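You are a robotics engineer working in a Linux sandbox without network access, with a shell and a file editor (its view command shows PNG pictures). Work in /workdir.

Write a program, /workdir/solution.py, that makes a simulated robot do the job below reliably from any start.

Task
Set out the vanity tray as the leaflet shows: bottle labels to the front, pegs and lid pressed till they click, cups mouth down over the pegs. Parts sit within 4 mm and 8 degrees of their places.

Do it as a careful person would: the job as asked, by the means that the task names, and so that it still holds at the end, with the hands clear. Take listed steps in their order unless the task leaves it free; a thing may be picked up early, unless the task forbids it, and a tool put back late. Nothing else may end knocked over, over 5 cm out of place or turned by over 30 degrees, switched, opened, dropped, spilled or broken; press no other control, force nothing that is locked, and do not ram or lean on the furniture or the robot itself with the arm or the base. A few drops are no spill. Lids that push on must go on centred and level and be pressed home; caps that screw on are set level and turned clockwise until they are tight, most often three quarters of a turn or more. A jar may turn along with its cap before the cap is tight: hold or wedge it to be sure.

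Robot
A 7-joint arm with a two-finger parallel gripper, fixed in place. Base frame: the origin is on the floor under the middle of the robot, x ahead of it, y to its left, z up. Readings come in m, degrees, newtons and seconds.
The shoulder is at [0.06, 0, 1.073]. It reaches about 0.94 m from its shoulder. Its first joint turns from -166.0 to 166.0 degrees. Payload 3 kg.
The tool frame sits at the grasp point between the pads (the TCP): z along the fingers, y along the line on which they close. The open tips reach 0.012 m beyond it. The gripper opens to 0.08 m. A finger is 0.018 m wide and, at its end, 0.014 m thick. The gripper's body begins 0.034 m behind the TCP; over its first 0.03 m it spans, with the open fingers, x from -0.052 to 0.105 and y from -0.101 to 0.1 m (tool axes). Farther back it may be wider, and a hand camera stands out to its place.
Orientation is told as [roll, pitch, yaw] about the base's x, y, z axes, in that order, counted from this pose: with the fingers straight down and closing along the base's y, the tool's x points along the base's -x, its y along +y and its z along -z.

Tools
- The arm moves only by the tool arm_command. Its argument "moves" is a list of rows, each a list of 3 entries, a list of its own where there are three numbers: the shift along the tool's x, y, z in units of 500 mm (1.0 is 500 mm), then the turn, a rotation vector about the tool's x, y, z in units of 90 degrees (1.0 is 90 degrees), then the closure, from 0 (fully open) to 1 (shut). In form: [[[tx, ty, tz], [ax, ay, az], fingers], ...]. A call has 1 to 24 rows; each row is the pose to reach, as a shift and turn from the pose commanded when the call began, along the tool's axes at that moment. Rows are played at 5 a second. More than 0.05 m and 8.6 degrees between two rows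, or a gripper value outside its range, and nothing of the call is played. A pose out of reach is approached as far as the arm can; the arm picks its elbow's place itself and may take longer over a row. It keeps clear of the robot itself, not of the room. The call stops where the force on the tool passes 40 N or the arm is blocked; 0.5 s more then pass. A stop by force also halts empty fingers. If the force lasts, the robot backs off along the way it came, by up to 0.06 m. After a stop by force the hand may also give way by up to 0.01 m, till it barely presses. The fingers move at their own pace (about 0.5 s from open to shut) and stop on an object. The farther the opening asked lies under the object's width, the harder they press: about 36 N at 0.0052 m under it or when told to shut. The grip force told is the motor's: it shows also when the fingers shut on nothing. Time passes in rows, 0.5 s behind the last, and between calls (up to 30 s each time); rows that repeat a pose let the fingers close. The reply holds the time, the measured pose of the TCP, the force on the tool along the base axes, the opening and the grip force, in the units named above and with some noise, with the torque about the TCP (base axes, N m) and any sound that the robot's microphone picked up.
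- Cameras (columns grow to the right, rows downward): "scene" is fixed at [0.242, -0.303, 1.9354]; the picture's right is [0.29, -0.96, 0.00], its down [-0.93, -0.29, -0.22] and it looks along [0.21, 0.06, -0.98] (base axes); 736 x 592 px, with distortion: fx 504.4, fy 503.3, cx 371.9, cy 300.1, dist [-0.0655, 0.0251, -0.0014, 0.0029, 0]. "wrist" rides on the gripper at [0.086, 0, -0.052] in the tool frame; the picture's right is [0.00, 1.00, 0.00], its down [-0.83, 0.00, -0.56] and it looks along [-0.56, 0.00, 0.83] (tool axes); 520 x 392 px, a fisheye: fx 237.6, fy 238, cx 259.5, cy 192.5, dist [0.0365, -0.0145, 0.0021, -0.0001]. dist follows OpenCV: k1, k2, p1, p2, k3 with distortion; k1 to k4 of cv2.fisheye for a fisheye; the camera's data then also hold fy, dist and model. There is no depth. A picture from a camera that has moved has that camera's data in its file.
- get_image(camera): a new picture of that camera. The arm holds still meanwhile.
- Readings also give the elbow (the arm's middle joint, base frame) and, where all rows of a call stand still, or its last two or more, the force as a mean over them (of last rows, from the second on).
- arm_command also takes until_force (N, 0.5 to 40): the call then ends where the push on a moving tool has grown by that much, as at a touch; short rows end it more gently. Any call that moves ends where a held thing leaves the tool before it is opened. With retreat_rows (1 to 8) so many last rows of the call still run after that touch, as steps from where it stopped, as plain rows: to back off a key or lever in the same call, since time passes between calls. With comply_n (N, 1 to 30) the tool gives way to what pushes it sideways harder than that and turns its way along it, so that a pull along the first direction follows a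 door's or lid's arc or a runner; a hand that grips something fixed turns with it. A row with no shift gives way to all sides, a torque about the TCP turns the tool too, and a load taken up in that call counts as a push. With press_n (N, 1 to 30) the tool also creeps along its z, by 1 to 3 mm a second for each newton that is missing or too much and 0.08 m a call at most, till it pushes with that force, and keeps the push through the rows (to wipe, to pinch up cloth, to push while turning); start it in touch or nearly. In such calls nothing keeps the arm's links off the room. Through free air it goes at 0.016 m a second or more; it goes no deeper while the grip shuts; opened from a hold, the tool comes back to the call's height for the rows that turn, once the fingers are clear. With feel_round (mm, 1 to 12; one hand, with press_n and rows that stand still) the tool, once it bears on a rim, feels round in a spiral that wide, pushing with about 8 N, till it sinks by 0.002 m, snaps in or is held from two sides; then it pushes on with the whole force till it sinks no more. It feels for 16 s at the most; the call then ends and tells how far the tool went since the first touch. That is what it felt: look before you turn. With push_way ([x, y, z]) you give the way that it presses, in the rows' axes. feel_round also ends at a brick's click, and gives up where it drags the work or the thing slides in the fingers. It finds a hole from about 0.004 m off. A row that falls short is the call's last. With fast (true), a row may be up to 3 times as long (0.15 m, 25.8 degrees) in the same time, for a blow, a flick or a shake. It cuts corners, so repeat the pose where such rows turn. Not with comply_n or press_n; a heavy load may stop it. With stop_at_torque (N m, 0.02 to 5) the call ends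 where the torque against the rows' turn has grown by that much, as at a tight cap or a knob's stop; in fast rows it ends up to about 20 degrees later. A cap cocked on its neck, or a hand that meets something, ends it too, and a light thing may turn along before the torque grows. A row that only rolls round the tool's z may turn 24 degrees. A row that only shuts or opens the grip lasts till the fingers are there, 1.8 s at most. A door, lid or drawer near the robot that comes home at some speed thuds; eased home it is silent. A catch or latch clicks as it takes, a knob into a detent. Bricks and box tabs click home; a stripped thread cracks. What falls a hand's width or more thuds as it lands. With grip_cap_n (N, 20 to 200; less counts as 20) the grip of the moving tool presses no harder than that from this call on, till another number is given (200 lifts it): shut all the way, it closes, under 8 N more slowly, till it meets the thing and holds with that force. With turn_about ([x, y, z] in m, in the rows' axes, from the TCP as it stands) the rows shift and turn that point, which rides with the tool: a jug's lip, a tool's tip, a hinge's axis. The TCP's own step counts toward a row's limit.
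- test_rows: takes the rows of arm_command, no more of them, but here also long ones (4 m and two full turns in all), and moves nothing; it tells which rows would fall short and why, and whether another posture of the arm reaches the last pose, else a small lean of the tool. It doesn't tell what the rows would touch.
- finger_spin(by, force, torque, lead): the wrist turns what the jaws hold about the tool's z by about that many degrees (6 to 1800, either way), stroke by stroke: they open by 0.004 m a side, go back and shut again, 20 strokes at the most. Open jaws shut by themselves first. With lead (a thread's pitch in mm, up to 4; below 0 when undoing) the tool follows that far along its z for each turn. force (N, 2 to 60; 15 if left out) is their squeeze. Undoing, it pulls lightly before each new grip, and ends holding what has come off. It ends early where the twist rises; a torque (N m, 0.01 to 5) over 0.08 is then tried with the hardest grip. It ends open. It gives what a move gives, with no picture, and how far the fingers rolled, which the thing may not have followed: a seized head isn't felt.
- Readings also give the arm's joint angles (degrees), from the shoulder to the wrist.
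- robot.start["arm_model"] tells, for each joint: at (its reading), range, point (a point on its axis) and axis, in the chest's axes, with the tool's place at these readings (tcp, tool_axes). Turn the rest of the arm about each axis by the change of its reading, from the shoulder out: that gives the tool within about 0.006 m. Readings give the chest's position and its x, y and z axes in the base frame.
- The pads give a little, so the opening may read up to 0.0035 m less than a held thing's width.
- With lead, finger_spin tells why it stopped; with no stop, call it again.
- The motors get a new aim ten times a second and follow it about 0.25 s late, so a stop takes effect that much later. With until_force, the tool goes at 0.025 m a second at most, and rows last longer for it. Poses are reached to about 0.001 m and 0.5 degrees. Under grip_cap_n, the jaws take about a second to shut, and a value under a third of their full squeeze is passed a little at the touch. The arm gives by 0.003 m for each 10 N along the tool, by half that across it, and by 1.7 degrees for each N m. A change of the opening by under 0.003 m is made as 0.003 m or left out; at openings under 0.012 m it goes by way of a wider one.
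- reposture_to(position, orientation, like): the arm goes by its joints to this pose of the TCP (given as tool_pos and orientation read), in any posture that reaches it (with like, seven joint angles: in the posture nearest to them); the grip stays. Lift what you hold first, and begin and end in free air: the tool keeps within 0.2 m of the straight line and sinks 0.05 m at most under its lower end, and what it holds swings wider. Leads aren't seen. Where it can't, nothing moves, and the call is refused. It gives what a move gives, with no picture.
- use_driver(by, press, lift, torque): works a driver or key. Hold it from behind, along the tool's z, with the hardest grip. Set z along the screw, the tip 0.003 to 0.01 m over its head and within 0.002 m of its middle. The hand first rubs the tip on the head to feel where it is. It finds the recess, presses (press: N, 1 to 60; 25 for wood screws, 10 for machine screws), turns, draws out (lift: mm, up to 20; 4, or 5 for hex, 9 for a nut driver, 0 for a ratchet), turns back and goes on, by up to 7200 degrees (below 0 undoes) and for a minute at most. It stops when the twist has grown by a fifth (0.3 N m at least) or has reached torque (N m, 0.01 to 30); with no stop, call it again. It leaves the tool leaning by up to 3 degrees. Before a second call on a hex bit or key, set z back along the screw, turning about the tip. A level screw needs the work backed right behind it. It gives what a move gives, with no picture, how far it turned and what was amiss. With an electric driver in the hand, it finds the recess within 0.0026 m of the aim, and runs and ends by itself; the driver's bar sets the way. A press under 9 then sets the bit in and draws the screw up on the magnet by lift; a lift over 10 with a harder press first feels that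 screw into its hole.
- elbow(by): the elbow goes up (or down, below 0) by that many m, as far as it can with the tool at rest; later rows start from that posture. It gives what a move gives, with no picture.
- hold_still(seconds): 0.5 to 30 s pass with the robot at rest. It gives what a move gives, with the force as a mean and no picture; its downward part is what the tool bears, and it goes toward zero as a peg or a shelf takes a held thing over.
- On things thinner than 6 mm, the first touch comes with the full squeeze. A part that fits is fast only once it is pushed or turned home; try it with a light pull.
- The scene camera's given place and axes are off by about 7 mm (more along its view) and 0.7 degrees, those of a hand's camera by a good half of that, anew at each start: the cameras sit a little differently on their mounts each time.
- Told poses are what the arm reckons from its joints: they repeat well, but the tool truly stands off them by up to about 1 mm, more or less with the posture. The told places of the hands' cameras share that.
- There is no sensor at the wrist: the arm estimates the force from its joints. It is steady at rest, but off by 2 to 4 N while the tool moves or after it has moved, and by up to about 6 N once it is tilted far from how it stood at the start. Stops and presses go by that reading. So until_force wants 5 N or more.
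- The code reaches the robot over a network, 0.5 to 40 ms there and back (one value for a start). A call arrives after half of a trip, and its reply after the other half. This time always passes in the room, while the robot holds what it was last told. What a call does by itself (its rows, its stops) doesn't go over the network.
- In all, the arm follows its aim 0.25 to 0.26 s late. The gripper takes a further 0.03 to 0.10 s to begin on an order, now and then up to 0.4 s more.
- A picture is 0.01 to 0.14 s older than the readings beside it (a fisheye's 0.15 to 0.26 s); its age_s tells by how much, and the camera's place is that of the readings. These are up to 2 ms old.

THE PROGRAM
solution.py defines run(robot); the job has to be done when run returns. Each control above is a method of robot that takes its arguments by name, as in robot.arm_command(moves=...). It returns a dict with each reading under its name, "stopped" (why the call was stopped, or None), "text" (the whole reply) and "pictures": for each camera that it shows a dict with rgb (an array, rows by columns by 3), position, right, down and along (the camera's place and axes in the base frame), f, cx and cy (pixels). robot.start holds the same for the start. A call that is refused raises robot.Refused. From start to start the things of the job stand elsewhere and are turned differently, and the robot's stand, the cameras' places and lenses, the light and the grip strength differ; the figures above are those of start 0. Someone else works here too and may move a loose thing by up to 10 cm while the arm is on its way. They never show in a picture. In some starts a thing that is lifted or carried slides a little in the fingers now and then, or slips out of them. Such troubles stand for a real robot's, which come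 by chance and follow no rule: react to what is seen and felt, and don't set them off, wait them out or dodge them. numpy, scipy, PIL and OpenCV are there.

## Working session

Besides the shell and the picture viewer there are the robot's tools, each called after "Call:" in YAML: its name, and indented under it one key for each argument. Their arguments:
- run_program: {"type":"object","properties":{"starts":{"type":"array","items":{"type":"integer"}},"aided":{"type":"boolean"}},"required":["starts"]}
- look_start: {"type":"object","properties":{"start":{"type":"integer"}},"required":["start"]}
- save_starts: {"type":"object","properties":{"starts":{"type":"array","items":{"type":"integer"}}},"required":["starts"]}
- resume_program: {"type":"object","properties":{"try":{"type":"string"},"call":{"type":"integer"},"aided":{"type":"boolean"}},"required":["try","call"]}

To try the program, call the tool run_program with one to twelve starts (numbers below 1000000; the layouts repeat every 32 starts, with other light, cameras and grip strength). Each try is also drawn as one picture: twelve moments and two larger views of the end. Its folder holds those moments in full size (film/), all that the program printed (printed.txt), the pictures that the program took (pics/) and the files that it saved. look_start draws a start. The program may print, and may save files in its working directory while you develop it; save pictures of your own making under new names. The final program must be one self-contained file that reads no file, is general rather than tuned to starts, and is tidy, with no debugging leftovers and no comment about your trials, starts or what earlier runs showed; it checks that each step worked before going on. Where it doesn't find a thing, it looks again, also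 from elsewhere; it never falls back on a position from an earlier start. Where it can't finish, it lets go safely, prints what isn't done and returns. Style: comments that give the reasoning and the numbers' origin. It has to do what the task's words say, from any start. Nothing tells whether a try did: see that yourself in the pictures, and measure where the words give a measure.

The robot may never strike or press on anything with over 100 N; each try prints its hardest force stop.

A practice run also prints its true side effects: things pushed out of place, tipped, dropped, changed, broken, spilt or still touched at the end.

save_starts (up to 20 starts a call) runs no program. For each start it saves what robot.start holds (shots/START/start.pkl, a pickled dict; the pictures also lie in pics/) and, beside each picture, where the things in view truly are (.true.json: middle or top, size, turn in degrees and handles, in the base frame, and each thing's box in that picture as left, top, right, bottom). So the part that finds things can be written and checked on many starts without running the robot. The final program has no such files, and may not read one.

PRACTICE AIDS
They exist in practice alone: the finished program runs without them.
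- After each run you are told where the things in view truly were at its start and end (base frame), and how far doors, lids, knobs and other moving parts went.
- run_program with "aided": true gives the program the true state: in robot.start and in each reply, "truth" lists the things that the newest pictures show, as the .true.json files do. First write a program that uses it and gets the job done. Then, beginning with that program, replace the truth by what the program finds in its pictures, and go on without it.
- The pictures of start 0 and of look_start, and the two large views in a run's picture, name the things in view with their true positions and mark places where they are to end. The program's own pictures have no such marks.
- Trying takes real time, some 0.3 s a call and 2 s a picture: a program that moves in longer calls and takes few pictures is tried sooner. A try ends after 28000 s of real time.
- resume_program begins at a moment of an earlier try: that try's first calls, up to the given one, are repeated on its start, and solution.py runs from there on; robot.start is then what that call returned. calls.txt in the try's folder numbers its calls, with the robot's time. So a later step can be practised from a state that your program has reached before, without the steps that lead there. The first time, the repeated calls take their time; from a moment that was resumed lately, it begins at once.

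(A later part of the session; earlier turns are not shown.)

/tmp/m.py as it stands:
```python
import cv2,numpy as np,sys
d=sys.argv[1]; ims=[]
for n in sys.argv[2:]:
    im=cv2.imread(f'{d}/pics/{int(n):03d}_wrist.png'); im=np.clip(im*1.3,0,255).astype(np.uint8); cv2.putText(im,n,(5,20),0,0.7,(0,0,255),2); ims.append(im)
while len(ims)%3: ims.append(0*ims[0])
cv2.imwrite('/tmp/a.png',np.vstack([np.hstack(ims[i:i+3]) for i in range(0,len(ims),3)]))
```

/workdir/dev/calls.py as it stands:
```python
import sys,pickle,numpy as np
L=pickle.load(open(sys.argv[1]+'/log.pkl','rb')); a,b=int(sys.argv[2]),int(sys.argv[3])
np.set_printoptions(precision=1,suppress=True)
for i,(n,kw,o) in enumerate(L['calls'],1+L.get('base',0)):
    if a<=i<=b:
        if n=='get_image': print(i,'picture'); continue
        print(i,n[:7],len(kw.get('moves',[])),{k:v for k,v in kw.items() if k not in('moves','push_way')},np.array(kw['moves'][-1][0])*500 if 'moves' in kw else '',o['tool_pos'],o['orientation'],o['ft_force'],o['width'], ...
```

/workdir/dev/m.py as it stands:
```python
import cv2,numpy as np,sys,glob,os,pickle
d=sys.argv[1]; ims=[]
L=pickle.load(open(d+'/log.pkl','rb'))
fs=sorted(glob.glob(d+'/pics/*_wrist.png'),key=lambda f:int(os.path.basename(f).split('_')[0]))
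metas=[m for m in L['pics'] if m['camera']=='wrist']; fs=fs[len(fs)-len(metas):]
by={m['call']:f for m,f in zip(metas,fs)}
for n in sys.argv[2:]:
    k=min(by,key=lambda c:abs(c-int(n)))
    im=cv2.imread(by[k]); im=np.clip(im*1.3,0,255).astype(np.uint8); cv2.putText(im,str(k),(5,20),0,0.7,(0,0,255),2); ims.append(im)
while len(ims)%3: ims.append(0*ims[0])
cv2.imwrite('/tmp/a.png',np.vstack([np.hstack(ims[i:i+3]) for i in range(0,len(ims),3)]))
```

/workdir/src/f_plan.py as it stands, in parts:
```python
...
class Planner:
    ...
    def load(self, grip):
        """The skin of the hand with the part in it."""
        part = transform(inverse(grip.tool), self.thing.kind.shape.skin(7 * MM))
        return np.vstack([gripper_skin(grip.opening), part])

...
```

Call:
run_program:
  starts: [64,65,66,67,73,74,75,78,79,80,81,83]
  aided: true

```text
start 64: the program ran to its end; ended at 772 s after 494 calls; force stops 0; side effects: none; picture: runs/034_start64/film.png
truly, at the start (base frame, m): hand wash dispenser middle [0.822, -0.07, 0.835], turned 38.0 degrees; amenity caddy middle [0.399, 0.023, 0.771], turned 1.0 degrees; shower cap carton middle [0.369, 0.271, 0.79], turned -90.0 degrees; cotton bud carton middle [0.351, -0.246, 0.79], turned 107.0 degrees; teal dental kit middle [0.62, 0.16, 0.84], turned 0.0 degrees; comb carton middle [0.58, 0.16, 0.82], turned 0.0 degrees; orange dental kit middle [0.546, 0.16, 0.84], turned 0.0 degrees; welcome sign middle [0.383, 0.159, 0.785], turned 0.0 degrees; rinse cup middle [0.461, -0.554, 0.782], turned 105.0 degrees; rinse cup middle [0.647, -0.588, 0.782], turned -101.0 degrees; shampoo miniature middle [0.414, -0.239, 0.781], turned -107.0 degrees; conditioner miniature middle [0.308, -0.427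, 0.781], turned 100.0 degrees; shower gel miniature middle [0.427, -0.67, 0.781], turned 20.0 degrees; body lotion miniature middle [0.403, -0.399, 0.781], turned -169.0 degrees; china soap dish middle [0.56, 0.312, 0.751], turned -91.0 degrees; lavender soap middle [0.324, -0.078, 0.75], turned 82.0 degrees
truly, at the end (base frame, m): hand wash dispenser middle [0.591, -0.075, 0.845], turned -90.0 degrees; amenity caddy middle [0.595, -0.175, 0.781], turned -90.0 degrees; shower cap carton middle [0.582, -0.153, 0.805], turned -90.0 degrees; cotton bud carton middle [0.582, -0.198, 0.805], turned 90.0 degrees; teal dental kit middle [0.607, -0.144, 0.85], turned -90.0 degrees; comb carton middle [0.608, -0.176, 0.83], turned -90.0 degrees; orange dental kit middle [0.608, -0.206, 0.85], turned -90.0 degrees; welcome sign middle [0.501, -0.394, 0.79], turned -90.0 degrees; rinse cup middle [0.594, -0.424, 0.792], turned 105.0 degrees; rinse cup middle [0.595, -0.343, 0.792], turned -100.0 degrees; shampoo miniature middle [0.505, -0.165, 0.791], turned -89.0 degrees; conditioner miniature middle [0.504, -0.211, 0.791], turned -91.0 degrees; shower gel miniature middle [0.504, -0.256, 0.791], turned -92.0 degrees; body lotion miniature middle [0.505, -0.301, 0.791], turned -89.0 degrees; china soap dish middle [0.504, -0.085, 0.761], turned 90.0 degrees; lavender soap middle [0.503, -0.086, 0.774], turned -90.0 degrees
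The tray is set out.

start 65: the program ran to its end; ended at 784 s after 514 calls; force stops 0; side effects: none; picture: runs/034_start65/film.png
truly, at the start (base frame, m): hand wash dispenser middle [0.344, 0.558, 0.835], turned -9.0 degrees; amenity caddy middle [0.27, 0.489, 0.771], turned -42.0 degrees; shower cap carton middle [0.132, 0.677, 0.79], turned 161.0 degrees; cotton bud carton middle [0.104, 0.593, 0.79], turned -55.0 degrees; teal dental kit middle [0.312, 0.711, 0.84], turned 47.0 degrees; comb carton middle [0.285, 0.682, 0.82], turned 47.0 degrees; orange dental kit middle [0.262, 0.657, 0.84], turned 47.0 degrees; welcome sign middle [0.153, 0.536, 0.785], turned 47.0 degrees; rinse cup middle [0.743, 0.099, 0.782], turned -3.0 degrees; rinse cup middle [0.797, 0.195, 0.782], turned -46.0 degrees; shampoo miniature middle [0.563, 0.098, 0.781], turned 45.0 degrees; conditioner miniature middle [0.412, 0.278, 0.781], turned -165.0 degrees; shower gel miniature middle [0.535, 0.187, 0.781], turned -167.0 degrees; body lotion miniature middle [0.313, 0.264, 0.781], turned -136.0 degrees; china soap dish middle [0.327, 0.368, 0.751], turned -27.0 degrees; lavender soap middle [0.511, 0.673, 0.75], turned -41.0 degrees
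truly, at the end (base frame, m): hand wash dispenser middle [0.47, 0.506, 0.845], turned -49.0 degrees; amenity caddy middle [0.544, 0.438, 0.781], turned -45.0 degrees; shower cap carton middle [0.518, 0.445, 0.805], turned 135.0 degrees; cotton bud carton middle [0.551, 0.412, 0.805], turned -45.0 degrees; teal dental kit middle [0.531, 0.469, 0.85], turned -45.0 degrees; comb carton middle [0.553, 0.446, 0.83], turned -45.0 degrees; orange dental kit middle [0.576, 0.425, 0.85], turned -45.0 degrees; welcome sign middle [0.634, 0.218, 0.79], turned -45.0 degrees; rinse cup middle [0.721, 0.262, 0.792], turned -1.0 degrees; rinse cup middle [0.663, 0.319, 0.792], turned -45.0 degrees; shampoo miniature middle [0.474, 0.382, 0.791], turned -43.0 degrees; conditioner miniature middle [0.505, 0.35, 0.791], turned -45.0 degrees; shower gel miniature middle [0.537, 0.318, 0.791], turned -45.0 degrees; body lotion miniature middle [0.57, 0.286, 0.791], turned -45.0 degrees; china soap dish middle [0.417, 0.438, 0.761], turned 135.0 degrees; lavender soap middle [0.416, 0.438, 0.774], turned -45.0 degrees
The tray is set out.

start 66: the program ran to its end; ended at 827 s after 522 calls; force stops 0; side effects: none; picture: runs/034_start66/film.png
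truly, at the start (base frame, m): hand wash dispenser middle [0.469, 0.684, 0.835], turned 104.0 degrees; amenity caddy middle [0.392, 0.281, 0.771], turned 44.0 degrees; shower cap carton middle [0.424, 0.388, 0.79], turned 144.0 degrees; cotton bud carton middle [0.221, 0.372, 0.79], turned -93.0 degrees; teal dental kit middle [0.431, 0.516, 0.84], turned 45.0 degrees; comb carton middle [0.403, 0.488, 0.82], turned 45.0 degrees; orange dental kit middle [0.379, 0.464, 0.84], turned 45.0 degrees; welcome sign middle [0.264, 0.348, 0.785], turned 45.0 degrees; rinse cup middle [0.838, -0.098, 0.782], turned -164.0 degrees; rinse cup middle [0.943, 0.044, 0.782], turned -65.0 degrees; shampoo miniature middle [0.551, 0.089, 0.781], turned 76.0 degrees; conditioner miniature middle [0.636, -0.023, 0.781], turned 143.0 degrees; shower gel miniature middle [0.56, 0.002, 0.781], turned -46.0 degrees; body lotion miniature middle [0.477, 0.054, 0.781], turned -74.0 degrees; china soap dish middle [0.293, 0.231, 0.751], turned -30.0 degrees; lavender soap middle [0.391, 0.164, 0.75], turned -33.0 degrees
truly, at the end (base frame, m): hand wash dispenser middle [0.576, 0.33, 0.845], turned -45.0 degrees; amenity caddy middle [0.65, 0.261, 0.781], turned -45.0 degrees; shower cap carton middle [0.624, 0.269, 0.805], turned 135.0 degrees; cotton bud carton middle [0.658, 0.236, 0.805], turned -45.0 degrees; teal dental kit middle [0.637, 0.292, 0.85], turned -45.0 degrees; comb carton middle [0.659, 0.27, 0.83], turned -45.0 degrees; orange dental kit middle [0.683, 0.248, 0.85], turned -45.0 degrees; welcome sign middle [0.743, 0.044, 0.789], turned -45.0 degrees; rinse cup middle [0.826, 0.086, 0.792], turned -163.0 degrees; rinse cup middle [0.77, 0.143, 0.792], turned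 -66.0 degrees; shampoo miniature middle [0.579, 0.205, 0.791], turned -44.0 degrees; conditioner miniature middle [0.612, 0.174, 0.791], turned -44.0 degrees; shower gel miniature middle [0.644, 0.141, 0.791], turned -44.0 degrees; body lotion miniature middle [0.675, 0.11, 0.791], turned -43.0 degrees; china soap dish middle [0.522, 0.261, 0.761], turned 135.0 degrees; lavender soap middle [0.52, 0.26, 0.774], turned 135.0 degrees
caddy: the caddy slipped out of the fingers.
There is no way to take the sign and set it in.
There is no way to take the sign and set it in.
Not done: sign.

start 67: the program ran to its end; ended at 820 s after 544 calls; force stops 0; side effects: none; picture: runs/034_start67/film.png
truly, at the start (base frame, m): hand wash dispenser middle [0.546, 0.098, 0.835], turned -167.0 degrees; amenity caddy middle [0.403, 0.133, 0.771], turned 5.0 degrees; shower cap carton middle [0.679, 0.14, 0.79], turned 153.0 degrees; cotton bud carton middle [0.468, 0.269, 0.79], turned -113.0 degrees; teal dental kit middle [0.57, 0.21, 0.84], turned 0.0 degrees; comb carton middle [0.53, 0.21, 0.82], turned 0.0 degrees; orange dental kit middle [0.496, 0.21, 0.84], turned 0.0 degrees; welcome sign middle [0.333, 0.209, 0.785], turned 0.0 degrees; rinse cup middle [0.428, -0.502, 0.782], turned -100.0 degrees; rinse cup middle [0.542, -0.558, 0.782], turned 23.0 degrees; shampoo miniature middle [0.349, -0.293, 0.781], turned 78.0 degrees; conditioner miniature middle [0.357, -0.119, 0.781], turned -59.0 degrees; shower gel miniature middle [0.284, -0.605, 0.781], turned -36.0 degrees; body lotion miniature middle [0.288, 0.14, 0.781], turned 64.0 degrees; china soap dish middle [0.312, 0.052, 0.751], turned -4.0 degrees; lavender soap middle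 [0.287, -0.123, 0.75], turned 149.0 degrees
truly, at the end (base frame, m): hand wash dispenser middle [0.541, -0.026, 0.845], turned -89.0 degrees; amenity caddy middle [0.545, -0.126, 0.781], turned -90.0 degrees; shower cap carton middle [0.532, -0.104, 0.805], turned 90.0 degrees; cotton bud carton middle [0.532, -0.149, 0.805], turned 90.0 degrees; teal dental kit middle [0.557, -0.096, 0.85], turned -90.0 degrees; comb carton middle [0.557, -0.126, 0.83], turned -90.0 degrees; orange dental kit middle [0.557, -0.157, 0.85], turned -90.0 degrees; welcome sign middle [0.452, -0.345, 0.79], turned -90.0 degrees; rinse cup middle [0.545, -0.374, 0.792], turned -101.0 degrees; rinse cup middle [0.545, -0.294, 0.792], turned 22.0 degrees; shampoo miniature middle [0.454, -0.114, 0.791], turned -90.0 degrees; conditioner miniature middle [0.454, -0.16, 0.791], turned -89.0 degrees; shower gel miniature middle [0.454, -0.205, 0.791], turned -90.0 degrees; body lotion miniature middle [0.455, -0.251, 0.791], turned -90.0 degrees; china soap dish middle [0.454, -0.036, 0.761], turned 90.0 degrees; lavender soap middle [0.455, -0.036, 0.774], turned -90.0 degrees
There is no way to take the soap and set it in.
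There is no way to take the soap and set it in.
Not done: soap.

start 73: the program ran to its end; ended at 1108 s after 701 calls; force stops 0; side effects: none; picture: runs/034_start73/film.png
truly, at the start (base frame, m): hand wash dispenser middle [0.558, 0.715, 0.835], turned 141.0 degrees; amenity caddy middle [0.24, 0.515, 0.771], turned 31.0 degrees; shower cap carton middle [0.35, 0.508, 0.79], turned -165.0 degrees; cotton bud carton middle [0.424, 0.783, 0.79], turned -162.0 degrees; teal dental kit middle [0.243, 0.666, 0.84], turned 45.0 degrees; comb carton middle [0.215, 0.637, 0.82], turned 45.0 degrees; orange dental kit middle [0.191, 0.613, 0.84], turned 45.0 degrees; welcome sign middle [0.077, 0.497, 0.785], turned 45.0 degrees; rinse cup middle [0.707, 0.004, 0.782], turned -108.0 degrees; rinse cup middle [0.814, 0.146, 0.782], turned -10.0 degrees; shampoo miniature middle [0.575, 0.006, 0.781], turned -47.0 degrees; conditioner miniature middle [0.348, 0.246, 0.781], turned -87.0 degrees; shower gel miniature middle [0.531, 0.154, 0.781], turned -140.0 degrees; body lotion miniature middle [0.415, 0.168, 0.781], turned -24.0 degrees; china soap dish middle [0.172, 0.396, 0.751], turned -112.0 degrees; lavender soap middle [0.256, 0.283, 0.75], turned -57.0 degrees
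truly, at the end (base frame, m): hand wash dispenser middle [0.435, 0.471, 0.845], turned -43.0 degrees; amenity caddy middle [0.509, 0.403, 0.781], turned -45.0 degrees; shower cap carton middle [0.483, 0.41, 0.805], turned 135.0 degrees; cotton bud carton middle [0.517, 0.376, 0.805], turned 135.0 degrees; teal dental kit middle [0.497, 0.433, 0.85], turned -45.0 degrees; comb carton middle [0.518, 0.411, 0.83], turned -45.0 degrees; orange dental kit middle [0.541, 0.39, 0.85], turned -45.0 degrees; welcome sign middle [0.598, 0.183, 0.79], turned -45.0 degrees; rinse cup middle [0.685, 0.227, 0.792], turned -109.0 degrees; rinse cup middle [0.628, 0.284, 0.792], turned -9.0 degrees; shampoo miniature middle [0.438, 0.347, 0.791], turned -44.0 degrees; conditioner miniature middle [0.47, 0.315, 0.791], turned -45.0 degrees; shower gel miniature middle [0.502, 0.283, 0.791], turned -44.0 degrees; body lotion miniature middle [0.534, 0.25, 0.791], turned -46.0 degrees; china soap dish middle [0.381, 0.403, 0.761], turned 135.0 degrees; lavender soap middle [0.382, 0.403, 0.774], turned -44.0 degrees
conditioner: the conditioner slipped out of the fingers.
The tray is set out.

start 74: the program ran to its end; ended at 1191 s after 731 calls; force stops 0; side effects: none; picture: runs/034_start74/film.png
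truly, at the start (base frame, m): hand wash dispenser middle [0.141, 0.722, 0.835], turned -70.0 degrees; amenity caddy middle [0.313, 0.578, 0.771], turned 51.0 degrees; shower cap carton middle [0.072, 0.596, 0.79], turned 179.0 degrees; cotton bud carton middle [0.43, 0.698, 0.79], turned -5.0 degrees; teal dental kit middle [0.296, 0.712, 0.84], turned 46.0 degrees; comb carton middle [0.268, 0.683, 0.82], turned 46.0 degrees; orange dental kit middle [0.244, 0.658, 0.84], turned 46.0 degrees; welcome sign middle [0.132, 0.54, 0.785], turned 46.0 degrees; rinse cup middle [0.712, 0.131, 0.782], turned 99.0 degrees; rinse cup middle [0.824, 0.186, 0.782], turned -31.0 degrees; shampoo miniature middle [0.412, 0.239, 0.781], turned -8.0 degrees; conditioner miniature middle [0.621, 0.576, 0.781], turned -56.0 degrees; shower gel miniature middle [0.801, 0.296, 0.781], turned -135.0 degrees; body lotion miniature middle [0.374, 0.293, 0.781], turned 176.0 degrees; china soap dish middle [0.198, 0.422, 0.751], turned 149.0 degrees; lavender soap middle [0.3, 0.372, 0.75], turned -56.0 degrees
truly, at the end (base frame, m): hand wash dispenser middle [0.434, 0.541, 0.845], turned -45.0 degrees; amenity caddy middle [0.509, 0.473, 0.781], turned -45.0 degrees; shower cap carton middle [0.482, 0.48, 0.805], turned 135.0 degrees; cotton bud carton middle [0.515, 0.447, 0.805], turned -45.0 degrees; teal dental kit middle [0.495, 0.504, 0.85], turned 135.0 degrees; comb carton middle [0.517, 0.482, 0.83], turned -45.0 degrees; orange dental kit middle [0.54, 0.46, 0.85], turned -45.0 degrees; welcome sign middle [0.598, 0.253, 0.79], turned -45.0 degrees; rinse cup middle [0.685, 0.297, 0.792], turned 99.0 degrees; rinse cup middle [0.628, 0.355, 0.792], turned -30.0 degrees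; shampoo miniature middle [0.438, 0.417, 0.791], turned -44.0 degrees; conditioner miniature middle [0.471, 0.386, 0.791], turned -45.0 degrees; shower gel miniature middle [0.502, 0.354, 0.791], turned -44.0 degrees; body lotion miniature middle [0.534, 0.321, 0.791], turned -46.0 degrees; china soap dish middle [0.381, 0.474, 0.761], turned -45.0 degrees; lavender soap middle [0.38, 0.473, 0.774], turned -45.0 degrees
teal kit: the teal kit slipped out of the fingers.
dish: the dish slipped out of the fingers.
soap: the soap slipped out of the fingers.
conditioner: the conditioner slipped out of the fingers.
shower gel: the shower gel slipped out of the fingers.
body lotion: the body lotion slipped out of the fingers.
The tray is set out.

start 75: the program ran to its end; ended at 1037 s after 613 calls; force stops 0; side effects: none; picture: runs/034_start75/film.png
truly, at the start (base frame, m): hand wash dispenser middle [0.487, 0.531, 0.835], turned 175.0 degrees; amenity caddy middle [0.311, 0.385, 0.771], turned 21.0 degrees; shower cap carton middle [0.649, 0.475, 0.79], turned 3.0 degrees; cotton bud carton middle [0.354, 0.635, 0.79], turned 47.0 degrees; teal dental kit middle [0.303, 0.539, 0.84], turned 36.0 degrees; comb carton middle [0.271, 0.516, 0.82], turned 36.0 degrees; orange dental kit middle [0.243, 0.496, 0.84], turned 36.0 degrees; welcome sign middle [0.111, 0.4, 0.785], turned 36.0 degrees; rinse cup middle [0.633, -0.103, 0.782], turned -71.0 degrees; rinse cup middle [0.805, -0.044, 0.782], turned -58.0 degrees; shampoo miniature middle [0.436, 0.06, 0.781], turned -137.0 degrees; conditioner miniature middle [0.344, 0.234, 0.781], turned -107.0 degrees; shower gel miniature middle [0.711, -0.158, 0.781], turned 62.0 degrees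; body lotion miniature middle [0.36, 0.155, 0.781], turned 31.0 degrees; china soap dish middle [0.204, 0.296, 0.751], turned 29.0 degrees; lavender soap middle [0.277, 0.196, 0.75], turned -30.0 degrees
truly, at the end (base frame, m): hand wash dispenser middle [0.471, 0.365, 0.845], turned -45.0 degrees; amenity caddy middle [0.543, 0.297, 0.781], turned -45.0 degrees; shower cap carton middle [0.517, 0.305, 0.805], turned -45.0 degrees; cotton bud carton middle [0.549, 0.272, 0.805], turned 135.0 degrees; teal dental kit middle [0.53, 0.328, 0.85], turned -44.0 degrees; comb carton middle [0.551, 0.306, 0.83], turned -45.0 degrees; orange dental kit middle [0.575, 0.284, 0.85], turned -45.0 degrees; welcome sign middle [0.634, 0.077, 0.79], turned -45.0 degrees; rinse cup middle [0.721, 0.121, 0.792], turned -70.0 degrees; rinse cup middle [0.663, 0.178, 0.792], turned -64.0 degrees; shampoo miniature middle [0.473, 0.24, 0.791], turned -45.0 degrees; conditioner miniature middle [0.505, 0.208, 0.791], turned -45.0 degrees; shower gel miniature middle [0.537, 0.176, 0.791], turned -45.0 degrees; body lotion miniature middle [0.569, 0.145, 0.791], turned -43.0 degrees; china soap dish middle [0.417, 0.296, 0.761], turned -45.0 degrees; lavender soap middle [0.418, 0.297, 0.774], turned 135.0 degrees
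The tray is set out.

start 78: the program crashed; ended at 941 s after 564 calls; force stops 5, the hardest at 67 N; side effects: none; picture: runs/034_start78/film.png
truly, at the start (base frame, m): hand wash dispenser middle [0.509, 0.513, 0.835], turned 32.0 degrees; amenity caddy middle [0.408, 0.374, 0.771], turned 42.0 degrees; shower cap carton middle [0.281, 0.336, 0.79], turned 54.0 degrees; cotton bud carton middle [0.647, 0.599, 0.79], turned 163.0 degrees; teal dental kit middle [0.396, 0.552, 0.84], turned 45.0 degrees; comb carton middle [0.367, 0.523, 0.82], turned 45.0 degrees; orange dental kit middle [0.343, 0.499, 0.84], turned 45.0 degrees; welcome sign middle [0.229, 0.383, 0.785], turned 45.0 degrees; rinse cup middle [0.822, -0.058, 0.782], turned -61.0 degrees; rinse cup middle [0.964, 0.029, 0.782], turned 125.0 degrees; shampoo miniature middle [0.674, -0.076, 0.781], turned -147.0 degrees; conditioner miniature middle [0.491, 0.156, 0.781], turned -37.0 degrees; shower gel miniature middle [0.574, 0.024, 0.781], turned 156.0 degrees; body lotion miniature middle [0.449, 0.224, 0.781], turned 114.0 degrees; china soap dish middle [0.21, 0.531, 0.751], turned 156.0 degrees; lavender soap middle [0.353, 0.241, 0.75], turned -54.0 degrees
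truly, at the end (base frame, m): hand wash dispenser middle [0.541, 0.365, 0.845], turned -44.0 degrees; amenity caddy middle [0.375, 0.445, 0.769], turned 37.0 degrees; shower cap carton middle [0.281, 0.336, 0.79], turned 54.0 degrees; cotton bud carton middle [0.647, 0.599, 0.79], turned 163.0 degrees; teal dental kit middle [0.395, 0.553, 0.84], turned 45.0 degrees; comb carton middle [0.366, 0.525, 0.82], turned 45.0 degrees; orange dental kit middle [0.342, 0.501, 0.84], turned 45.0 degrees; welcome sign middle [0.705, 0.076, 0.79], turned -45.0 degrees; rinse cup middle [0.735, 0.178, 0.792], turned -60.0 degrees; rinse cup middle [0.791, 0.121, 0.792], turned -128.0 degrees; shampoo miniature middle [0.544, 0.24, 0.791], turned -45.0 degrees; conditioner miniature middle [0.576, 0.209, 0.791], turned -45.0 degrees; shower gel miniature middle [0.607, 0.177, 0.791], turned -44.0 degrees; body lotion miniature middle [0.64, 0.145, 0.791], turned -43.0 degrees; china soap dish middle [0.487, 0.297, 0.761], turned 135.0 degrees; lavender soap middle [0.4, 0.381, 0.75], turned 149.0 degrees
), 24))
               ~~~~~~~~~~~~^^^^^^^^^^^^^^^^^^^^^^^^^^^^^^^^^^^
  File "solution.py", line 1348, in command
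    self.state = self.robot.arm_command(
                 ~~~~~~~~~~~~~~~~~~~~~~^
        moves=[[shift, turn, closure] for shift, turn in zip(shifts.tolist(), turns.tolist())], **options)
        ^^^^^^^^^^^^^^^^^^^^^^^^^^^^^^^^^^^^^^^^^^^^^^^^^^^^^^^^^^^^^^^^^^^^^^^^^^^^^^^^^^^^^^^^^^^^^^^^^^
  File "solution.py", line 2459, in call
    if len(_LOG["calls"]) > 1300 + 100 * _DROPS or sum(x.startswith("TROUBLE") for x in _NOTES) > 7 + 2 * _DROPS: raise SystemError("dev guard")
                                                                                                                  ^^^^^^^^^^^^^^^^^^^^^^^^^^^^^^
SystemError: dev guard

Traceback (most recent call last):
  File "solution.py", line 2517, in run
    _run(_Spy(robot))
    ~~~~^^^^^^^^^^^^^
  File "solution.py", line 2434, in run
    job.work()
    ~~~~~~~~^^
  File "solution.py", line 2426, in work
    self.inspect()
    ~~~~~~~~~~~~^^
  File "solution.py", line 2413, in inspect
    view = self.fly(transform(world.tray.pose, (x, -0.03, 0.27)), 0, -5)
  File "solution.py", line 1958, in fly
    arm.follow(route)
    ~~~~~~~~~~^^^^^^^
  File "solution.py", line 1375, in follow
    return all(self.command(path[first:first + 24], **options) for first in range(0, len(path), 24))
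  File "solution.py", line 1375, in <genexpr>
    return all(self.command(path[first:first + 24], **options) for first in range(0, len(path), 24))
               ~~~~~~~~~~~~^^^^^^^^^^^^^^^^^^^^^^^^^^^^^^^^^^^
  File "solution.py", line 1348, in command
    self.state = self.robot.arm_command(
                 ~~~~~~~~~~~~~~~~~~~~~~^
  File "solution.py", line 2459, in call
    if len(_LOG["calls"]) > 1300 + 100 * _DROPS or sum(x.startswith("TROUBLE") for x in _NOTES) > 7 + 2 * _DROPS: raise SystemError("dev guard")
                                                                                                                  ^^^^^^^^^^^^^^^^^^^^^^^^^^^^^^
SystemError: dev guard

start 79: the program ran to its end; ended at 1031 s after 637 calls; force stops 0; side effects: none; picture: runs/034_start79/film.png
truly, at the start (base frame, m): hand wash dispenser middle [0.453, 0.611, 0.835], turned 23.0 degrees; amenity caddy middle [0.28, 0.495, 0.771], turned 22.0 degrees; shower cap carton middle [0.146, 0.658, 0.79], turned 98.0 degrees; cotton bud carton middle [0.046, 0.514, 0.79], turned -159.0 degrees; teal dental kit middle [0.293, 0.674, 0.84], turned 50.0 degrees; comb carton middle [0.267, 0.644, 0.82], turned 50.0 degrees; orange dental kit middle [0.245, 0.618, 0.84], turned 50.0 degrees; welcome sign middle [0.141, 0.492, 0.785], turned 50.0 degrees; rinse cup middle [0.662, -0.021, 0.782], turned -40.0 degrees; rinse cup middle [0.796, 0.131, 0.782], turned -39.0 degrees; shampoo miniature middle [0.528, -0.026, 0.781], turned 112.0 degrees; conditioner miniature middle [0.191, 0.355, 0.781], turned -1.0 degrees; shower gel miniature middle [0.605, -0.146, 0.781], turned 139.0 degrees; body lotion miniature middle [0.42, 0.147, 0.781], turned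 -27.0 degrees; china soap dish middle [0.248, 0.299, 0.751], turned -41.0 degrees; lavender soap middle [0.351, 0.086, 0.75], turned -44.0 degrees
truly, at the end (base frame, m): hand wash dispenser middle [0.4, 0.434, 0.845], turned -44.0 degrees; amenity caddy middle [0.473, 0.367, 0.781], turned -45.0 degrees; shower cap carton middle [0.448, 0.375, 0.805], turned 135.0 degrees; cotton bud carton middle [0.48, 0.341, 0.805], turned 135.0 degrees; teal dental kit middle [0.46, 0.398, 0.85], turned -45.0 degrees; comb carton middle [0.482, 0.376, 0.83], turned -45.0 degrees; orange dental kit middle [0.504, 0.353, 0.85], turned -45.0 degrees; welcome sign middle [0.563, 0.147, 0.79], turned -45.0 degrees; rinse cup middle [0.65, 0.192, 0.792], turned -40.0 degrees; rinse cup middle [0.592, 0.248, 0.792], turned -39.0 degrees; shampoo miniature middle [0.403, 0.311, 0.791], turned -45.0 degrees; conditioner miniature middle [0.434, 0.279, 0.791], turned -44.0 degrees; shower gel miniature middle [0.467, 0.247, 0.791], turned -47.0 degrees; body lotion miniature middle [0.498, 0.215, 0.791], turned -47.0 degrees; china soap dish middle [0.346, 0.367, 0.761], turned -45.0 degrees; lavender soap middle [0.345, 0.367, 0.774], turned -46.0 degrees
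right peg: the right peg slipped out of the fingers.
right peg: the right peg slipped out of the fingers.
The tray is set out.

start 80: the program ran to its end; ended at 1252 s after 733 calls; force stops 0; side effects: none; picture: runs/034_start80/film.png
truly, at the start (base frame, m): hand wash dispenser middle [0.601, 0.615, 0.835], turned -15.0 degrees; amenity caddy middle [0.32, 0.458, 0.771], turned 137.0 degrees; shower cap carton middle [0.321, 0.728, 0.79], turned 86.0 degrees; cotton bud carton middle [0.179, 0.416, 0.79], turned 33.0 degrees; teal dental kit middle [0.36, 0.658, 0.84], turned 45.0 degrees; comb carton middle [0.332, 0.629, 0.82], turned 45.0 degrees; orange dental kit middle [0.308, 0.605, 0.84], turned 45.0 degrees; welcome sign middle [0.194, 0.489, 0.785], turned 45.0 degrees; rinse cup middle [0.741, 0.065, 0.782], turned -56.0 degrees; rinse cup middle [0.866, 0.188, 0.782], turned -51.0 degrees; shampoo miniature middle [0.524, 0.222, 0.781], turned 162.0 degrees; conditioner miniature middle [0.565, 0.157, 0.781], turned 42.0 degrees; shower gel miniature middle [0.496, 0.161, 0.781], turned 0.0 degrees; body lotion miniature middle [0.649, 0.462, 0.781], turned 64.0 degrees; china soap dish middle [0.249, 0.366, 0.751], turned -36.0 degrees; lavender soap middle [0.384, 0.316, 0.75], turned 14.0 degrees
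truly, at the end (base frame, m): hand wash dispenser middle [0.506, 0.471, 0.845], turned -44.0 degrees; amenity caddy middle [0.58, 0.402, 0.781], turned -45.0 degrees; shower cap carton middle [0.554, 0.41, 0.805], turned 135.0 degrees; cotton bud carton middle [0.588, 0.377, 0.805], turned -45.0 degrees; teal dental kit middle [0.567, 0.433, 0.85], turned -45.0 degrees; comb carton middle [0.589, 0.411, 0.83], turned -45.0 degrees; orange dental kit middle [0.611, 0.39, 0.85], turned -45.0 degrees; welcome sign middle [0.669, 0.183, 0.79], turned -45.0 degrees; rinse cup middle [0.756, 0.227, 0.792], turned -58.0 degrees; rinse cup middle [0.698, 0.284, 0.792], turned -51.0 degrees; shampoo miniature middle [0.508, 0.347, 0.791], turned -44.0 degrees; conditioner miniature middle [0.541, 0.314, 0.791], turned -44.0 degrees; shower gel miniature middle [0.572, 0.282, 0.791], turned -42.0 degrees; body lotion miniature middle [0.633, 0.516, 0.754], turned 10.0 degrees; china soap dish middle [0.453, 0.403, 0.761], turned 136.0 degrees; lavender soap middle [0.451, 0.405, 0.774], turned -48.0 degrees
body lotion: the body lotion slipped out of the fingers.
There is no way to take the body lotion and set it in.
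There is no way to take the body lotion and set it in.
Not done: body lotion.

start 81: the program ran to its end; ended at 870 s after 560 calls; force stops 0; side effects: none; picture: runs/034_start81/film.png
truly, at the start (base frame, m): hand wash dispenser middle [0.571, -0.01, 0.835], turned -89.0 degrees; amenity caddy middle [0.429, 0.019, 0.771], turned 13.0 degrees; shower cap carton middle [0.513, 0.237, 0.79], turned -178.0 degrees; cotton bud carton middle [0.664, -0.035, 0.79], turned 17.0 degrees; teal dental kit middle [0.574, 0.11, 0.84], turned -1.0 degrees; comb carton middle [0.534, 0.111, 0.82], turned -1.0 degrees; orange dental kit middle [0.5, 0.111, 0.84], turned -1.0 degrees; welcome sign middle [0.337, 0.111, 0.785], turned -1.0 degrees; rinse cup middle [0.426, -0.636, 0.782], turned -92.0 degrees; rinse cup middle [0.527, -0.584, 0.782], turned -94.0 degrees; shampoo miniature middle [0.265, -0.055, 0.781], turned 139.0 degrees; conditioner miniature middle [0.376, -0.075, 0.781], turned -84.0 degrees; shower gel miniature middle [0.333, -0.271, 0.781], turned 176.0 degrees; body lotion miniature middle [0.344, -0.341, 0.781], turned 129.0 degrees; china soap dish middle [0.309, 0.02, 0.751], turned 166.0 degrees; lavender soap middle [0.339, -0.168, 0.75], turned 15.0 degrees
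truly, at the end (base frame, m): hand wash dispenser middle [0.54, -0.125, 0.845], turned -90.0 degrees; amenity caddy middle [0.545, -0.225, 0.781], turned -90.0 degrees; shower cap carton middle [0.532, -0.203, 0.805], turned -90.0 degrees; cotton bud carton middle [0.532, -0.247, 0.805], turned 89.0 degrees; teal dental kit middle [0.558, -0.195, 0.85], turned -90.0 degrees; comb carton middle [0.558, -0.224, 0.83], turned -91.0 degrees; orange dental kit middle [0.558, -0.257, 0.85], turned -90.0 degrees; welcome sign middle [0.452, -0.444, 0.79], turned -90.0 degrees; rinse cup middle [0.546, -0.474, 0.792], turned -92.0 degrees; rinse cup middle [0.545, -0.393, 0.792], turned -95.0 degrees; shampoo miniature middle [0.455, -0.215, 0.791], turned -90.0 degrees; conditioner miniature middle [0.455, -0.261, 0.791], turned -89.0 degrees; shower gel miniature middle [0.455, -0.305, 0.791], turned -90.0 degrees; body lotion miniature middle [0.455, -0.35, 0.791], turned -89.0 degrees; china soap dish middle [0.454, -0.136, 0.761], turned -90.0 degrees; lavender soap middle [0.453, -0.136, 0.774], turned 89.0 degrees
The tray is set out.

start 83: the program ran to its end; ended at 824 s after 555 calls; force stops 1, the hardest at 40 N; side effects: none; picture: runs/034_start83/film.png
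truly, at the start (base frame, m): hand wash dispenser middle [0.609, 0.616, 0.835], turned -73.0 degrees; amenity caddy middle [0.331, 0.532, 0.771], turned 34.0 degrees; shower cap carton middle [0.443, 0.711, 0.79], turned 83.0 degrees; cotton bud carton middle [0.368, 0.795, 0.79], turned -100.0 degrees; teal dental kit middle [0.327, 0.687, 0.84], turned 47.0 degrees; comb carton middle [0.299, 0.658, 0.82], turned 47.0 degrees; orange dental kit middle [0.276, 0.633, 0.84], turned 47.0 degrees; welcome sign middle [0.166, 0.513, 0.785], turned 47.0 degrees; rinse cup middle [0.736, 0.108, 0.782], turned -54.0 degrees; rinse cup middle [0.811, 0.189, 0.782], turned -58.0 degrees; shampoo miniature middle [0.44, 0.099, 0.781], turned -130.0 degrees; conditioner miniature middle [0.341, 0.289, 0.781], turned -28.0 degrees; shower gel miniature middle [0.545, 0.175, 0.781], turned -130.0 degrees; body lotion miniature middle [0.478, 0.223, 0.781], turned 96.0 degrees; china soap dish middle [0.106, 0.648, 0.751], turned -174.0 degrees; lavender soap middle [0.251, 0.377, 0.75], turned -119.0 degrees
truly, at the end (base frame, m): hand wash dispenser middle [0.47, 0.506, 0.845], turned -45.0 degrees; amenity caddy middle [0.544, 0.439, 0.781], turned -46.0 degrees; shower cap carton middle [0.519, 0.447, 0.805], turned 135.0 degrees; cotton bud carton middle [0.551, 0.414, 0.805], turned -45.0 degrees; teal dental kit middle [0.532, 0.469, 0.85], turned -45.0 degrees; comb carton middle [0.554, 0.448, 0.83], turned -46.0 degrees; orange dental kit middle [0.576, 0.425, 0.85], turned -45.0 degrees; welcome sign middle [0.634, 0.217, 0.79], turned -45.0 degrees; rinse cup middle [0.721, 0.262, 0.792], turned -55.0 degrees; rinse cup middle [0.664, 0.319, 0.792], turned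 -59.0 degrees; shampoo miniature middle [0.474, 0.381, 0.791], turned -43.0 degrees; conditioner miniature middle [0.506, 0.35, 0.791], turned -45.0 degrees; shower gel miniature middle [0.537, 0.318, 0.791], turned -42.0 degrees; body lotion miniature middle [0.569, 0.286, 0.791], turned -46.0 degrees; china soap dish middle [0.417, 0.438, 0.761], turned -46.0 degrees; lavender soap middle [0.415, 0.436, 0.774], turned -46.0 degrees
The tray is set out.
```

```bash
cd /workdir; python3 dev/story.py $(ls runs | grep ^034) | cut -c1-700
```

```text
== 034_start64
sign seat c2 @445 v; seat c0 @480 <sign 0.75 l0> (t0/0 e1)
The tray is set out.
== 034_start65
right cup seat c0 @104 <right cup 0.67 l0> (t0/0 e1); seat c0 @114 v
caddy ASIDE c10 @182 v; seat c0 @202 v
The tray is set out.
== 034_start66
caddy seat c0 @167 !!the caddy slipped out of the fingers 176 <caddy 0.70 l0> (t0/0 e1); seat c0 @184 v
sign seat c0 @476 v !!no way sign !!no way sign
Not done: sign.
== 034_start67
dish ASIDE c7 @317 v; seat c3 @336 v
soap ASIDE c13 @357 v; seat c5 @377 v !!no way soap
shampoo seat c5 @403 v v v
sign seat c2 @505 v !!no way soap
Not done: soap.
== 034_start73
pink carton ASIDE c11 @203 v; seat c0 @226 v
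conditioner seat c3 @407; seat c4 @411; seat c4 @415; seat c5 @419; seat c4 @425; seat c4 @429; seat c4 @433; seat c4 @437; seat c4 @444; seat c3 @450; seat c4 @454; seat c4 @458; seat c4 @464; seat c4 @468 !!the conditioner slipped out of the fingers <condition 0.48 l82> <condition 0.55 l90> (t90/90 e1); ASIDE c10 @511 v; seat c2 @532
shower gel seat c0 @536 <shower ge 0.65 l0> (t0/0 e0); seat c0 @546 v
sign seat c0 @586 v v v v; seat c0 @633 v v
The tray is set out.
== 034_start74
comb seat c4 @267 v v
teal kit seat c0 @301 !!the teal kit slipped out of the fingers 31 <teal kit 0.71 l90> <teal kit 0.64 l90> (t90/90 e2); ASIDE c4 @325 v; seat c3 @345 v
dish seat c1 @390 !!the dish slipped out of the fingers 399 <dish 0.77 l0> (t0/0 e1); seat c2 @407 v
soap ASIDE c2 @430 v; seat c2 @449 !!the soap slipped out of the fingers 458 <soap 0.72 l0> (t0/0 e2); seat c2 @466 v
conditioner seat c4 @508 !!the conditioner slipped out of the fingers <condition 0.73 l0> (t0/0 e1); ASIDE c3 @525; seat c4 @531 v
shower gel seat c3 @551 !!the shower gel slipped out of the fingers  <shower ge 0.69 l83> <shower ge 0.64 l90> (t90/90 e2); ASIDE c7 @575 v; ASIDE c4 @596 v; seat c2 @618; seat c2 @622 v
body lotion seat c4 @644 !!the body lotion slipped out of the fingers <body loti 0.77 l0> (t0/0 e1); seat c5 @660 v
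sign seat c0 @683 <rack 0.93 l0> <sign 0.76 l1> (t0/1 e2); seat c0 @699 v
The tray is set out.
== 034_start75
left cup seat c0 @76 <left cup 0.63 l0> (t0/0 e1); seat c0 @88 v
pink carton seat c0 @221 <dispenser 0.43 l0> <dispenser 0.47 l0> (t0/0 e4); seat c0 @261 v
conditioner ASIDE c1 @393; ASIDE c1 @397 v
soap ASIDE c6 @418 v; seat c2 @437 v
shampoo seat c3 @461 <shampoo 0.80 l0> (t0/0 e0); seat c3 @473 v
sign seat c1 @558 <rack 0.94 l0> <sign 0.63 l2> (t0/2 e1); seat c1 @577 v
The tray is set out.
== 034_start78
caddy seat c0 @176 !!the caddy slipped out of the fingers 185 <caddy 0.18 l0> <caddy 0.17 l0> <caddy 0.18 l0> <caddy 0.19 l0> (t90/0 e-) !!lost caddy
dish seat c2 @251 v v v v v v v v
body lotion ASIDE c0 @345 v
soap ASIDE c3 @368 v; seat c2 @389 STOP[he force on the tool passed its ] !!the arm did not get there (stopped in row ; seat c4 @394 STOP[he force on the tool passed its ] !!the arm did not get there (stopped in row ; seat c4 @399 STOP[he force on the tool passed its ] !!the arm did not get there (stopped in row ; seat c4 @404 STOP[he force on the tool passed its ] !!the arm did not get there (stopped in row ; seat c6 @409 STOP[he force on the tool passed its ] !!the arm did not get there (stopped in row 
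sign seat c1 @499 v <caddy 0.18 l0> <caddy 0.15 l0> (t90/0 e-) !!lost caddy !!no way soap
SystemError: dev guard
== 034_start79
right peg seat c0 @57 !!the right peg slipped out of the fingers 7 <right peg 0.55 l72> <right peg 0.56 l72>; seat c4 @86 !!the right peg slipped out of the fingers 9 <right peg 0.44 l90> <right peg 0.44 l90>; ASIDE c7 @130 v; seat c5 @151 v
dish ASIDE c2 @413 v; seat c1 @436 v
soap ASIDE c6 @458 v; seat c2 @482 v
The tray is set out.
== 034_start80
 found conditioner 0.28
yellow carton seat c2 @188 v v v v v v v v
body lotion ASIDE c3 @478 !!the body lotion slipped out of the fingers <body loti 0.69 l90> <body loti 0.70 l90> (t90/90 e1) !!no way body lotion
sign seat c0 @506 <rack 0.94 l0> <sign 0.26 l2> <sign 0.33 l2> (t0/2 e2); seat c0 @527 <rack 0.94 l0> <sign 0.26 l2> <sign 0.30 l2> (t0/2 e2); seat c0 @547 <rack 0.87 l0> <sign 0.26 l2> <sign 0.31 l2> (t0/2 e2); seat c0 @568 <rack 0.91 l0> <sign 0.26 l2> <sign 0.30 l3> (t0/3 e2); seat c0 @588 <rack 0.91 l0> <sign 0.34 l3> (t0/3 e2); seat c0 @604 <rack 0.90 l0> <sign 0.23 l3> <sign 0.36 l3> (t0/3 e2); seat c0 @625 <rack 0.95 l0> <sign 0.28 l3> (t0/3 e3); seat c0 @641 <rack 0.94 l0> <sign 0.25 l2> <sign 0.30 l3> (t0/3 e2); seat c0 @662 <rack 0.87 l0> <sign 0.29 l3> (t0/3 e2); seat c0 @677 <rack 0.93 l0> <sign 0.25 l3> <sign 0.30 l2> (t0/2 e2); seat c0 @699 v !!no way body lotion
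Not done: body lotion.
== 034_start81
 found leaflet 0.28
pink carton seat c1 @212 v v v v
dish ASIDE c8 @334 v; seat c1 @355 v
shampoo ASIDE c7 @400 v; seat c0 @421 v
sign seat c3 @504 <rack 0.93 l0> <sign 0.76 l0> (t0/0 e1); seat c3 @525 v
The tray is set out.
== 034_start83
yellow carton seat c2 @183 v v v v v v v v
orange kit seat c0 @267 v v
soap seat c4 @390 v STOP[he force on the tool passed its ]
sign seat c0 @493 <rack 0.91 l0> <sign 0.68 l2> (t0/2 e2); seat c0 @509 v v
The tray is set out.
```

```bash
cd /workdir; grep -A24 "^sign" runs/034_start66/notes.txt | cut -c1-160; echo; grep -A14 "^soap" runs/034_start67/notes.txt | cut -c1-160; echo;  grep -A9 "^dish" runs/034_start67/notes.txt | cut -c1-160
```

```text
sign seat cost 0.3 w 3 [-135.    8.] call 476
  latest 0.72
  holder 0.79 [-0.1 -1.7  0.1]
  hover 0.67 [-0.4 -1.4  0.1] -0.2
  closed w2.2 f45.5 s0.92 r0.94 [ 0.1 -0.1 -0.3]
  felt 1.1 497
  host tray [-0.1  0.3  0.2]
  lowered [0. 0.] [ 0.4 -0.   0.6] of 10.0 [-1.7, -0.5, -1.1] 502
  after 0.08 rival 0.52 [ 0.  -0.9  0.6] 3.3
  after 0.30 rival 0.70 [2.  0.4 0.7] 2.3
  after 0.24 rival 0.75 [ 1.4 -0.9  0.7] 3.1
TROUBLE no way sign
TROUBLE no way sign
TIMES 871 cpu 71 {'arm_command': (347, 515), 'get_image': (148, 129), 'reposture_to': (23, 24), 'hold_still': (4, 4)}

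soap ASIDE cost 12.8 w 54 [-120.  -40.] call 357
  latest 0.29
  hover 0.29 [-0.4  0.1  0. ] 1.2
  closed w53.6 f26.3 s0.16 r0.22 [ 0.2  0.1 -0.5]
  gauge 0.32 [ 0.8 -0.3 -0.6] slid 0.54 [-4.1 -0.3  5.4] 371
  refit 0.32 turned 0.57 [-0.8  0.  -2.8] 12
  lowered [0. 0.] [ 0.6 -0.7  0.7] of 0 [-0.5, 2.6, 0.2] 374
  after 0.69 rival 0.00 [-0.5 -1.3 -0.2] 1.5
soap seat cost 4.9 w 54 [-1. 16.] call 377
  latest 0.28
  hover 0.45 [-0.4  1.5  0.4] -0.2
  closed w53.2 f25.7 s0.25 r0.52 [-2.6  0.1 -0.7]
  gauge 0.63 [ 1.4 -0.2 -0.5] slid 0.65 [ 1.8 -0.1 -0.9] 392
  host tray [-0.3 -0.  -0.2]
  host dish [-0.6 -0.5  0.6]
  lowered [0. 0.] [-0.2  0.1  0.5] of 8.0 [-1.7, 1.2, 1.5] 395
  after 0.35 rival 0.33 [ 2.6 -0.7  0.7] 0.2
  after 0.46 rival 0.47 [ 0.1 -0.8  0.3] 0.4
  after 0.52 rival 0.56 [-0.  -0.8  0.3] 0.4
TROUBLE no way soap
shampoo seat cost 5.4 w 20 [155.  16.] call 403
  latest 0.65
  hover 0.69 [-0.5  0.3  0.5] 0.0

dish ASIDE cost 7.1 w 9 [-94. -16.] call 317
  latest 0.44
  hover 0.44 [ 0.6 -1.   0.2] -0.0
  closed w9.1 f26.3 s0.60 r0.62 [ 0.1 -0.  -0.3]
  gauge 0.88 [ 0.5  0.3 -0.2] slid 0.89 [ 1.   0.6 -0.5] 330
  lowered [0. 0.] [-0.4 -0.2  0.9] of 0 [-1.5, 1.6, 1.1] 333
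  after 0.41 rival 0.00 [ 0.4 -0.2  0. ] 0.3
dish seat cost 3.3 w 9 [-90.   8.] call 336
  latest 0.28
  hover 0.69 [-0.5  1.3  0.9] -0.6
  closed w9.1 f26.2 s0.49 r0.68 [-1.5 -0.  -0.5]
  gauge 0.86 [ 0.8 -0.5 -0.4] slid 0.86 [ 1.  -0.6 -0.7] 351
  host tray [ 0.1 -0.2  0.3]
  lowered [0. 0.] [ 0.2 -0.5  0.9] of 10.0 [-0.9, 1.2, 1.0] 354
  after 0.73 rival 0.39 [-0.6 -0.8  0.7] 0.6
soap ASIDE cost 12.8 w 54 [-120.  -40.] call 357
  latest 0.29
```

```bash
cd /workdir; python3 dev/calls.py runs/034_start66 495 515 | cut -c1-190; cat > dev/signs.py <<'E'
import pickle,glob,sys
for f in sorted(glob.glob('runs/03[0-9]*/log.pkl')):
    L=pickle.load(open(f,'rb'))
    for p in L['pics'][::-1]:
        t=[t for t in (p.get('truth') or []) if t['name']=='welcome sign']
        if t: print(f[5:17],t[0]['centre'],t[0]['tilt'],t[0]['foot_top_z'],end=' | '); break
E
python3 dev/signs.py;  python3 dev/m.py runs/034_start66 494 508 511 513 518 522
```

```text
495 arm_com 2 {} [-0.1  7.   0. ] [0.7335, 0.0356, 0.8543] [0.3, -8.2, 134.7] [-1.4, -1.1, -1.7] 0.0022 44.9  
496 arm_com 24 {'until_force': 6} [ 4.3  0.  28.5] [0.7335, 0.035, 0.8355] [0.3, -8.2, 134.7] [-0.9, -2.1, -0.6] 0.0022 44.9 stopped in row 20: the force on the tool changed by as much  
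497 arm_com 12 {'until_force': 6} [ 1.8 -0.1 12.8] [0.7335, 0.0346, 0.8357] [0.0, -8.4, 135.1] [-2.0, -1.5, 0.1] 0.0022 45.2 stopped in row 4: the force on the tool changed by as much a 
498 arm_com 2 {} [-1.2  0.  -7.9] [0.7331, 0.035, 0.8433] [-0.1, -8.4, 135.1] [-3.1, -0.8, -1.7] 0.0022 44.7  
499 arm_com 2 {} [-0.4 -7.   0.2] [0.7377, 0.0403, 0.8434] [0.0, -8.4, 134.6] [-2.3, -2.1, -1.6] 0.0022 44.7  
500 arm_com 15 {'until_force': 6} [ 3.2 -0.1 21.3] [0.7386, 0.0398, 0.8332] [0.0, -8.4, 134.6] [0.1, -1.6, -1.5] 0.0022 45.1 stopped in row 9: the force on the tool changed by as much a 
501 arm_com 11 {'until_force': 6} [ 1.4  0.  11.3] [0.7383, 0.04, 0.8254] [0.1, -8.1, 134.6] [-0.8, -1.3, -0.6] 0.0022 45.3 stopped in row 11: the force on the tool changed by as much  
502 arm_com 5 {'until_force': 6} [0.4 0.  3.6] [0.7385, 0.0401, 0.8254] [0.1, -8.1, 134.6] [-1.7, -0.5, -1.1] 0.0022 45.1 stopped in row 4: the force on the tool changed by as much a 
503 arm_com 6 {} [-0.1 -4.3 -2. ] [0.7412, 0.0424, 0.8273] [2.2, -8.1, 134.4] [-1.9, -3.1, -1.9] 0.0022 45.2  
504 arm_com 5 {'until_force': 6} [ 0.5 -0.3  3.9] [0.7413, 0.0429, 0.8253] [2.2, -8.1, 134.4] [-1.4, -2.6, -1.5] 0.0022 45.3 stopped in row 4: the force on the tool changed by as much a 
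505 arm_com 3 {'until_force': 6} [ 0.3 -0.1  1.9] [0.7416, 0.0431, 0.8252] [2.4, -8.1, 134.4] [-2.6, -3.4, 2.4] 0.0022 45.4  
506 arm_com 2 {} [-0.  0.  0.] [0.7414, 0.0431, 0.8252] [2.4, -8.1, 134.5] [-0.8, -1.3, -1.5] 0.0151 0.0  
507 arm_com 5 {} [ -5.3   1.5 -37.4] [0.7415, 0.0435, 0.861] [1.9, -7.9, 134.2] [-1.6, -2.0, -1.2] 0.0151 0.1  
508 picture
509 arm_com 15 {} [ -20.5    9.6 -136.4] [0.7373, 0.041, 0.9991] [-0.3, 22.2, 93.1] [-0.2, -1.5, -0.7] 0.0151 0.0  
510 picture
511 arm_com 24 {} [ 0.3  0.  -0.5] [0.7369, 0.041, 0.9997] [-0.2, 22.3, -71.7] [-1.6, -0.9, -1.1] 0.0151 0.1  
512 arm_com 5 {} [-0.1  0.1 -0. ] [0.7373, 0.0412, 0.9994] [-0.4, 22.3, -86.5] [-1.6, -2.0, -1.5] 0.0151 0.2  
513 repostu 0 {'position': [0.7373, 0.0412, 0.9994], 'like': [-2.4411116315174186, 28.164816701472798, 0.6999860179315376, 90.5096229127819, 24.03240413121383, 65.92673837395462, 73.79178300
514 picture
515 arm_com 20 {} [ 209.  -162.1   77.3] [0.5616, 0.2531, 1.0078] [-0.4, 5.0, 26.5] [-0.3, -0.9, -1.1] 0.0151 0.0  
030_start19/ [0.634, 0.218, 0.79] 3 [0.75, 0.83] | 030_start20/ [0.705, 0.147, 0.79] 2 [0.75, 0.83] | 030_start21/ [0.67, 0.182, 0.79] 3 [0.75, 0.83] | 031_start4/l [0.569, 0.246, 0.795] 31 [0.76, 0.83] | 031_start5/l [0.32, 0.466, 0.741] 90 [0.74, 0.743] | 032_start6/l [0.671, 0.04, 0.79] 3 [0.75, 0.83] | 032_start8/l [0.599, 0.112, 0.79] 3 [0.75, 0.83] | 033_start12/ [0.74, 0.183, 0.79] 3 [0.75, 0.83] | 033_start13/ [0.56, 0.159, 0.799] 39 [0.75, 0.848] | 034_start64/ [0.501, -0.394, 0.79] 0 [0.75, 0.83] | 034_start65/ [0.634, 0.218, 0.79] 2 [0.75, 0.83] | 034_start66/ [0.743, 0.044, 0.789] 11 [0.75, 0.829] | 034_start67/ [0.452, -0.345, 0.79] 2 [0.75, 0.83] | 034_start73/ [0.598, 0.183, 0.79] 2 [0.75, 0.83] | 034_start74/ [0.598, 0.253, 0.79] 2 [0.75, 0.83] | 034_start75/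 [0.634, 0.077, 0.79] 2 [0.75, 0.83] | 034_start78/ [0.705, 0.076, 0.79] 2 [0.75, 0.83] | 034_start79/ [0.563, 0.147, 0.79] 3 [0.75, 0.83] | 034_start80/ [0.669, 0.183, 0.79] 2 [0.75, 0.83] | 034_start81/ [0.452, -0.444, 0.79] 2 [0.75, 0.83] | 034_start83/ [0.634, 0.217, 0.79] 2 [0.75, 0.83] | 
```

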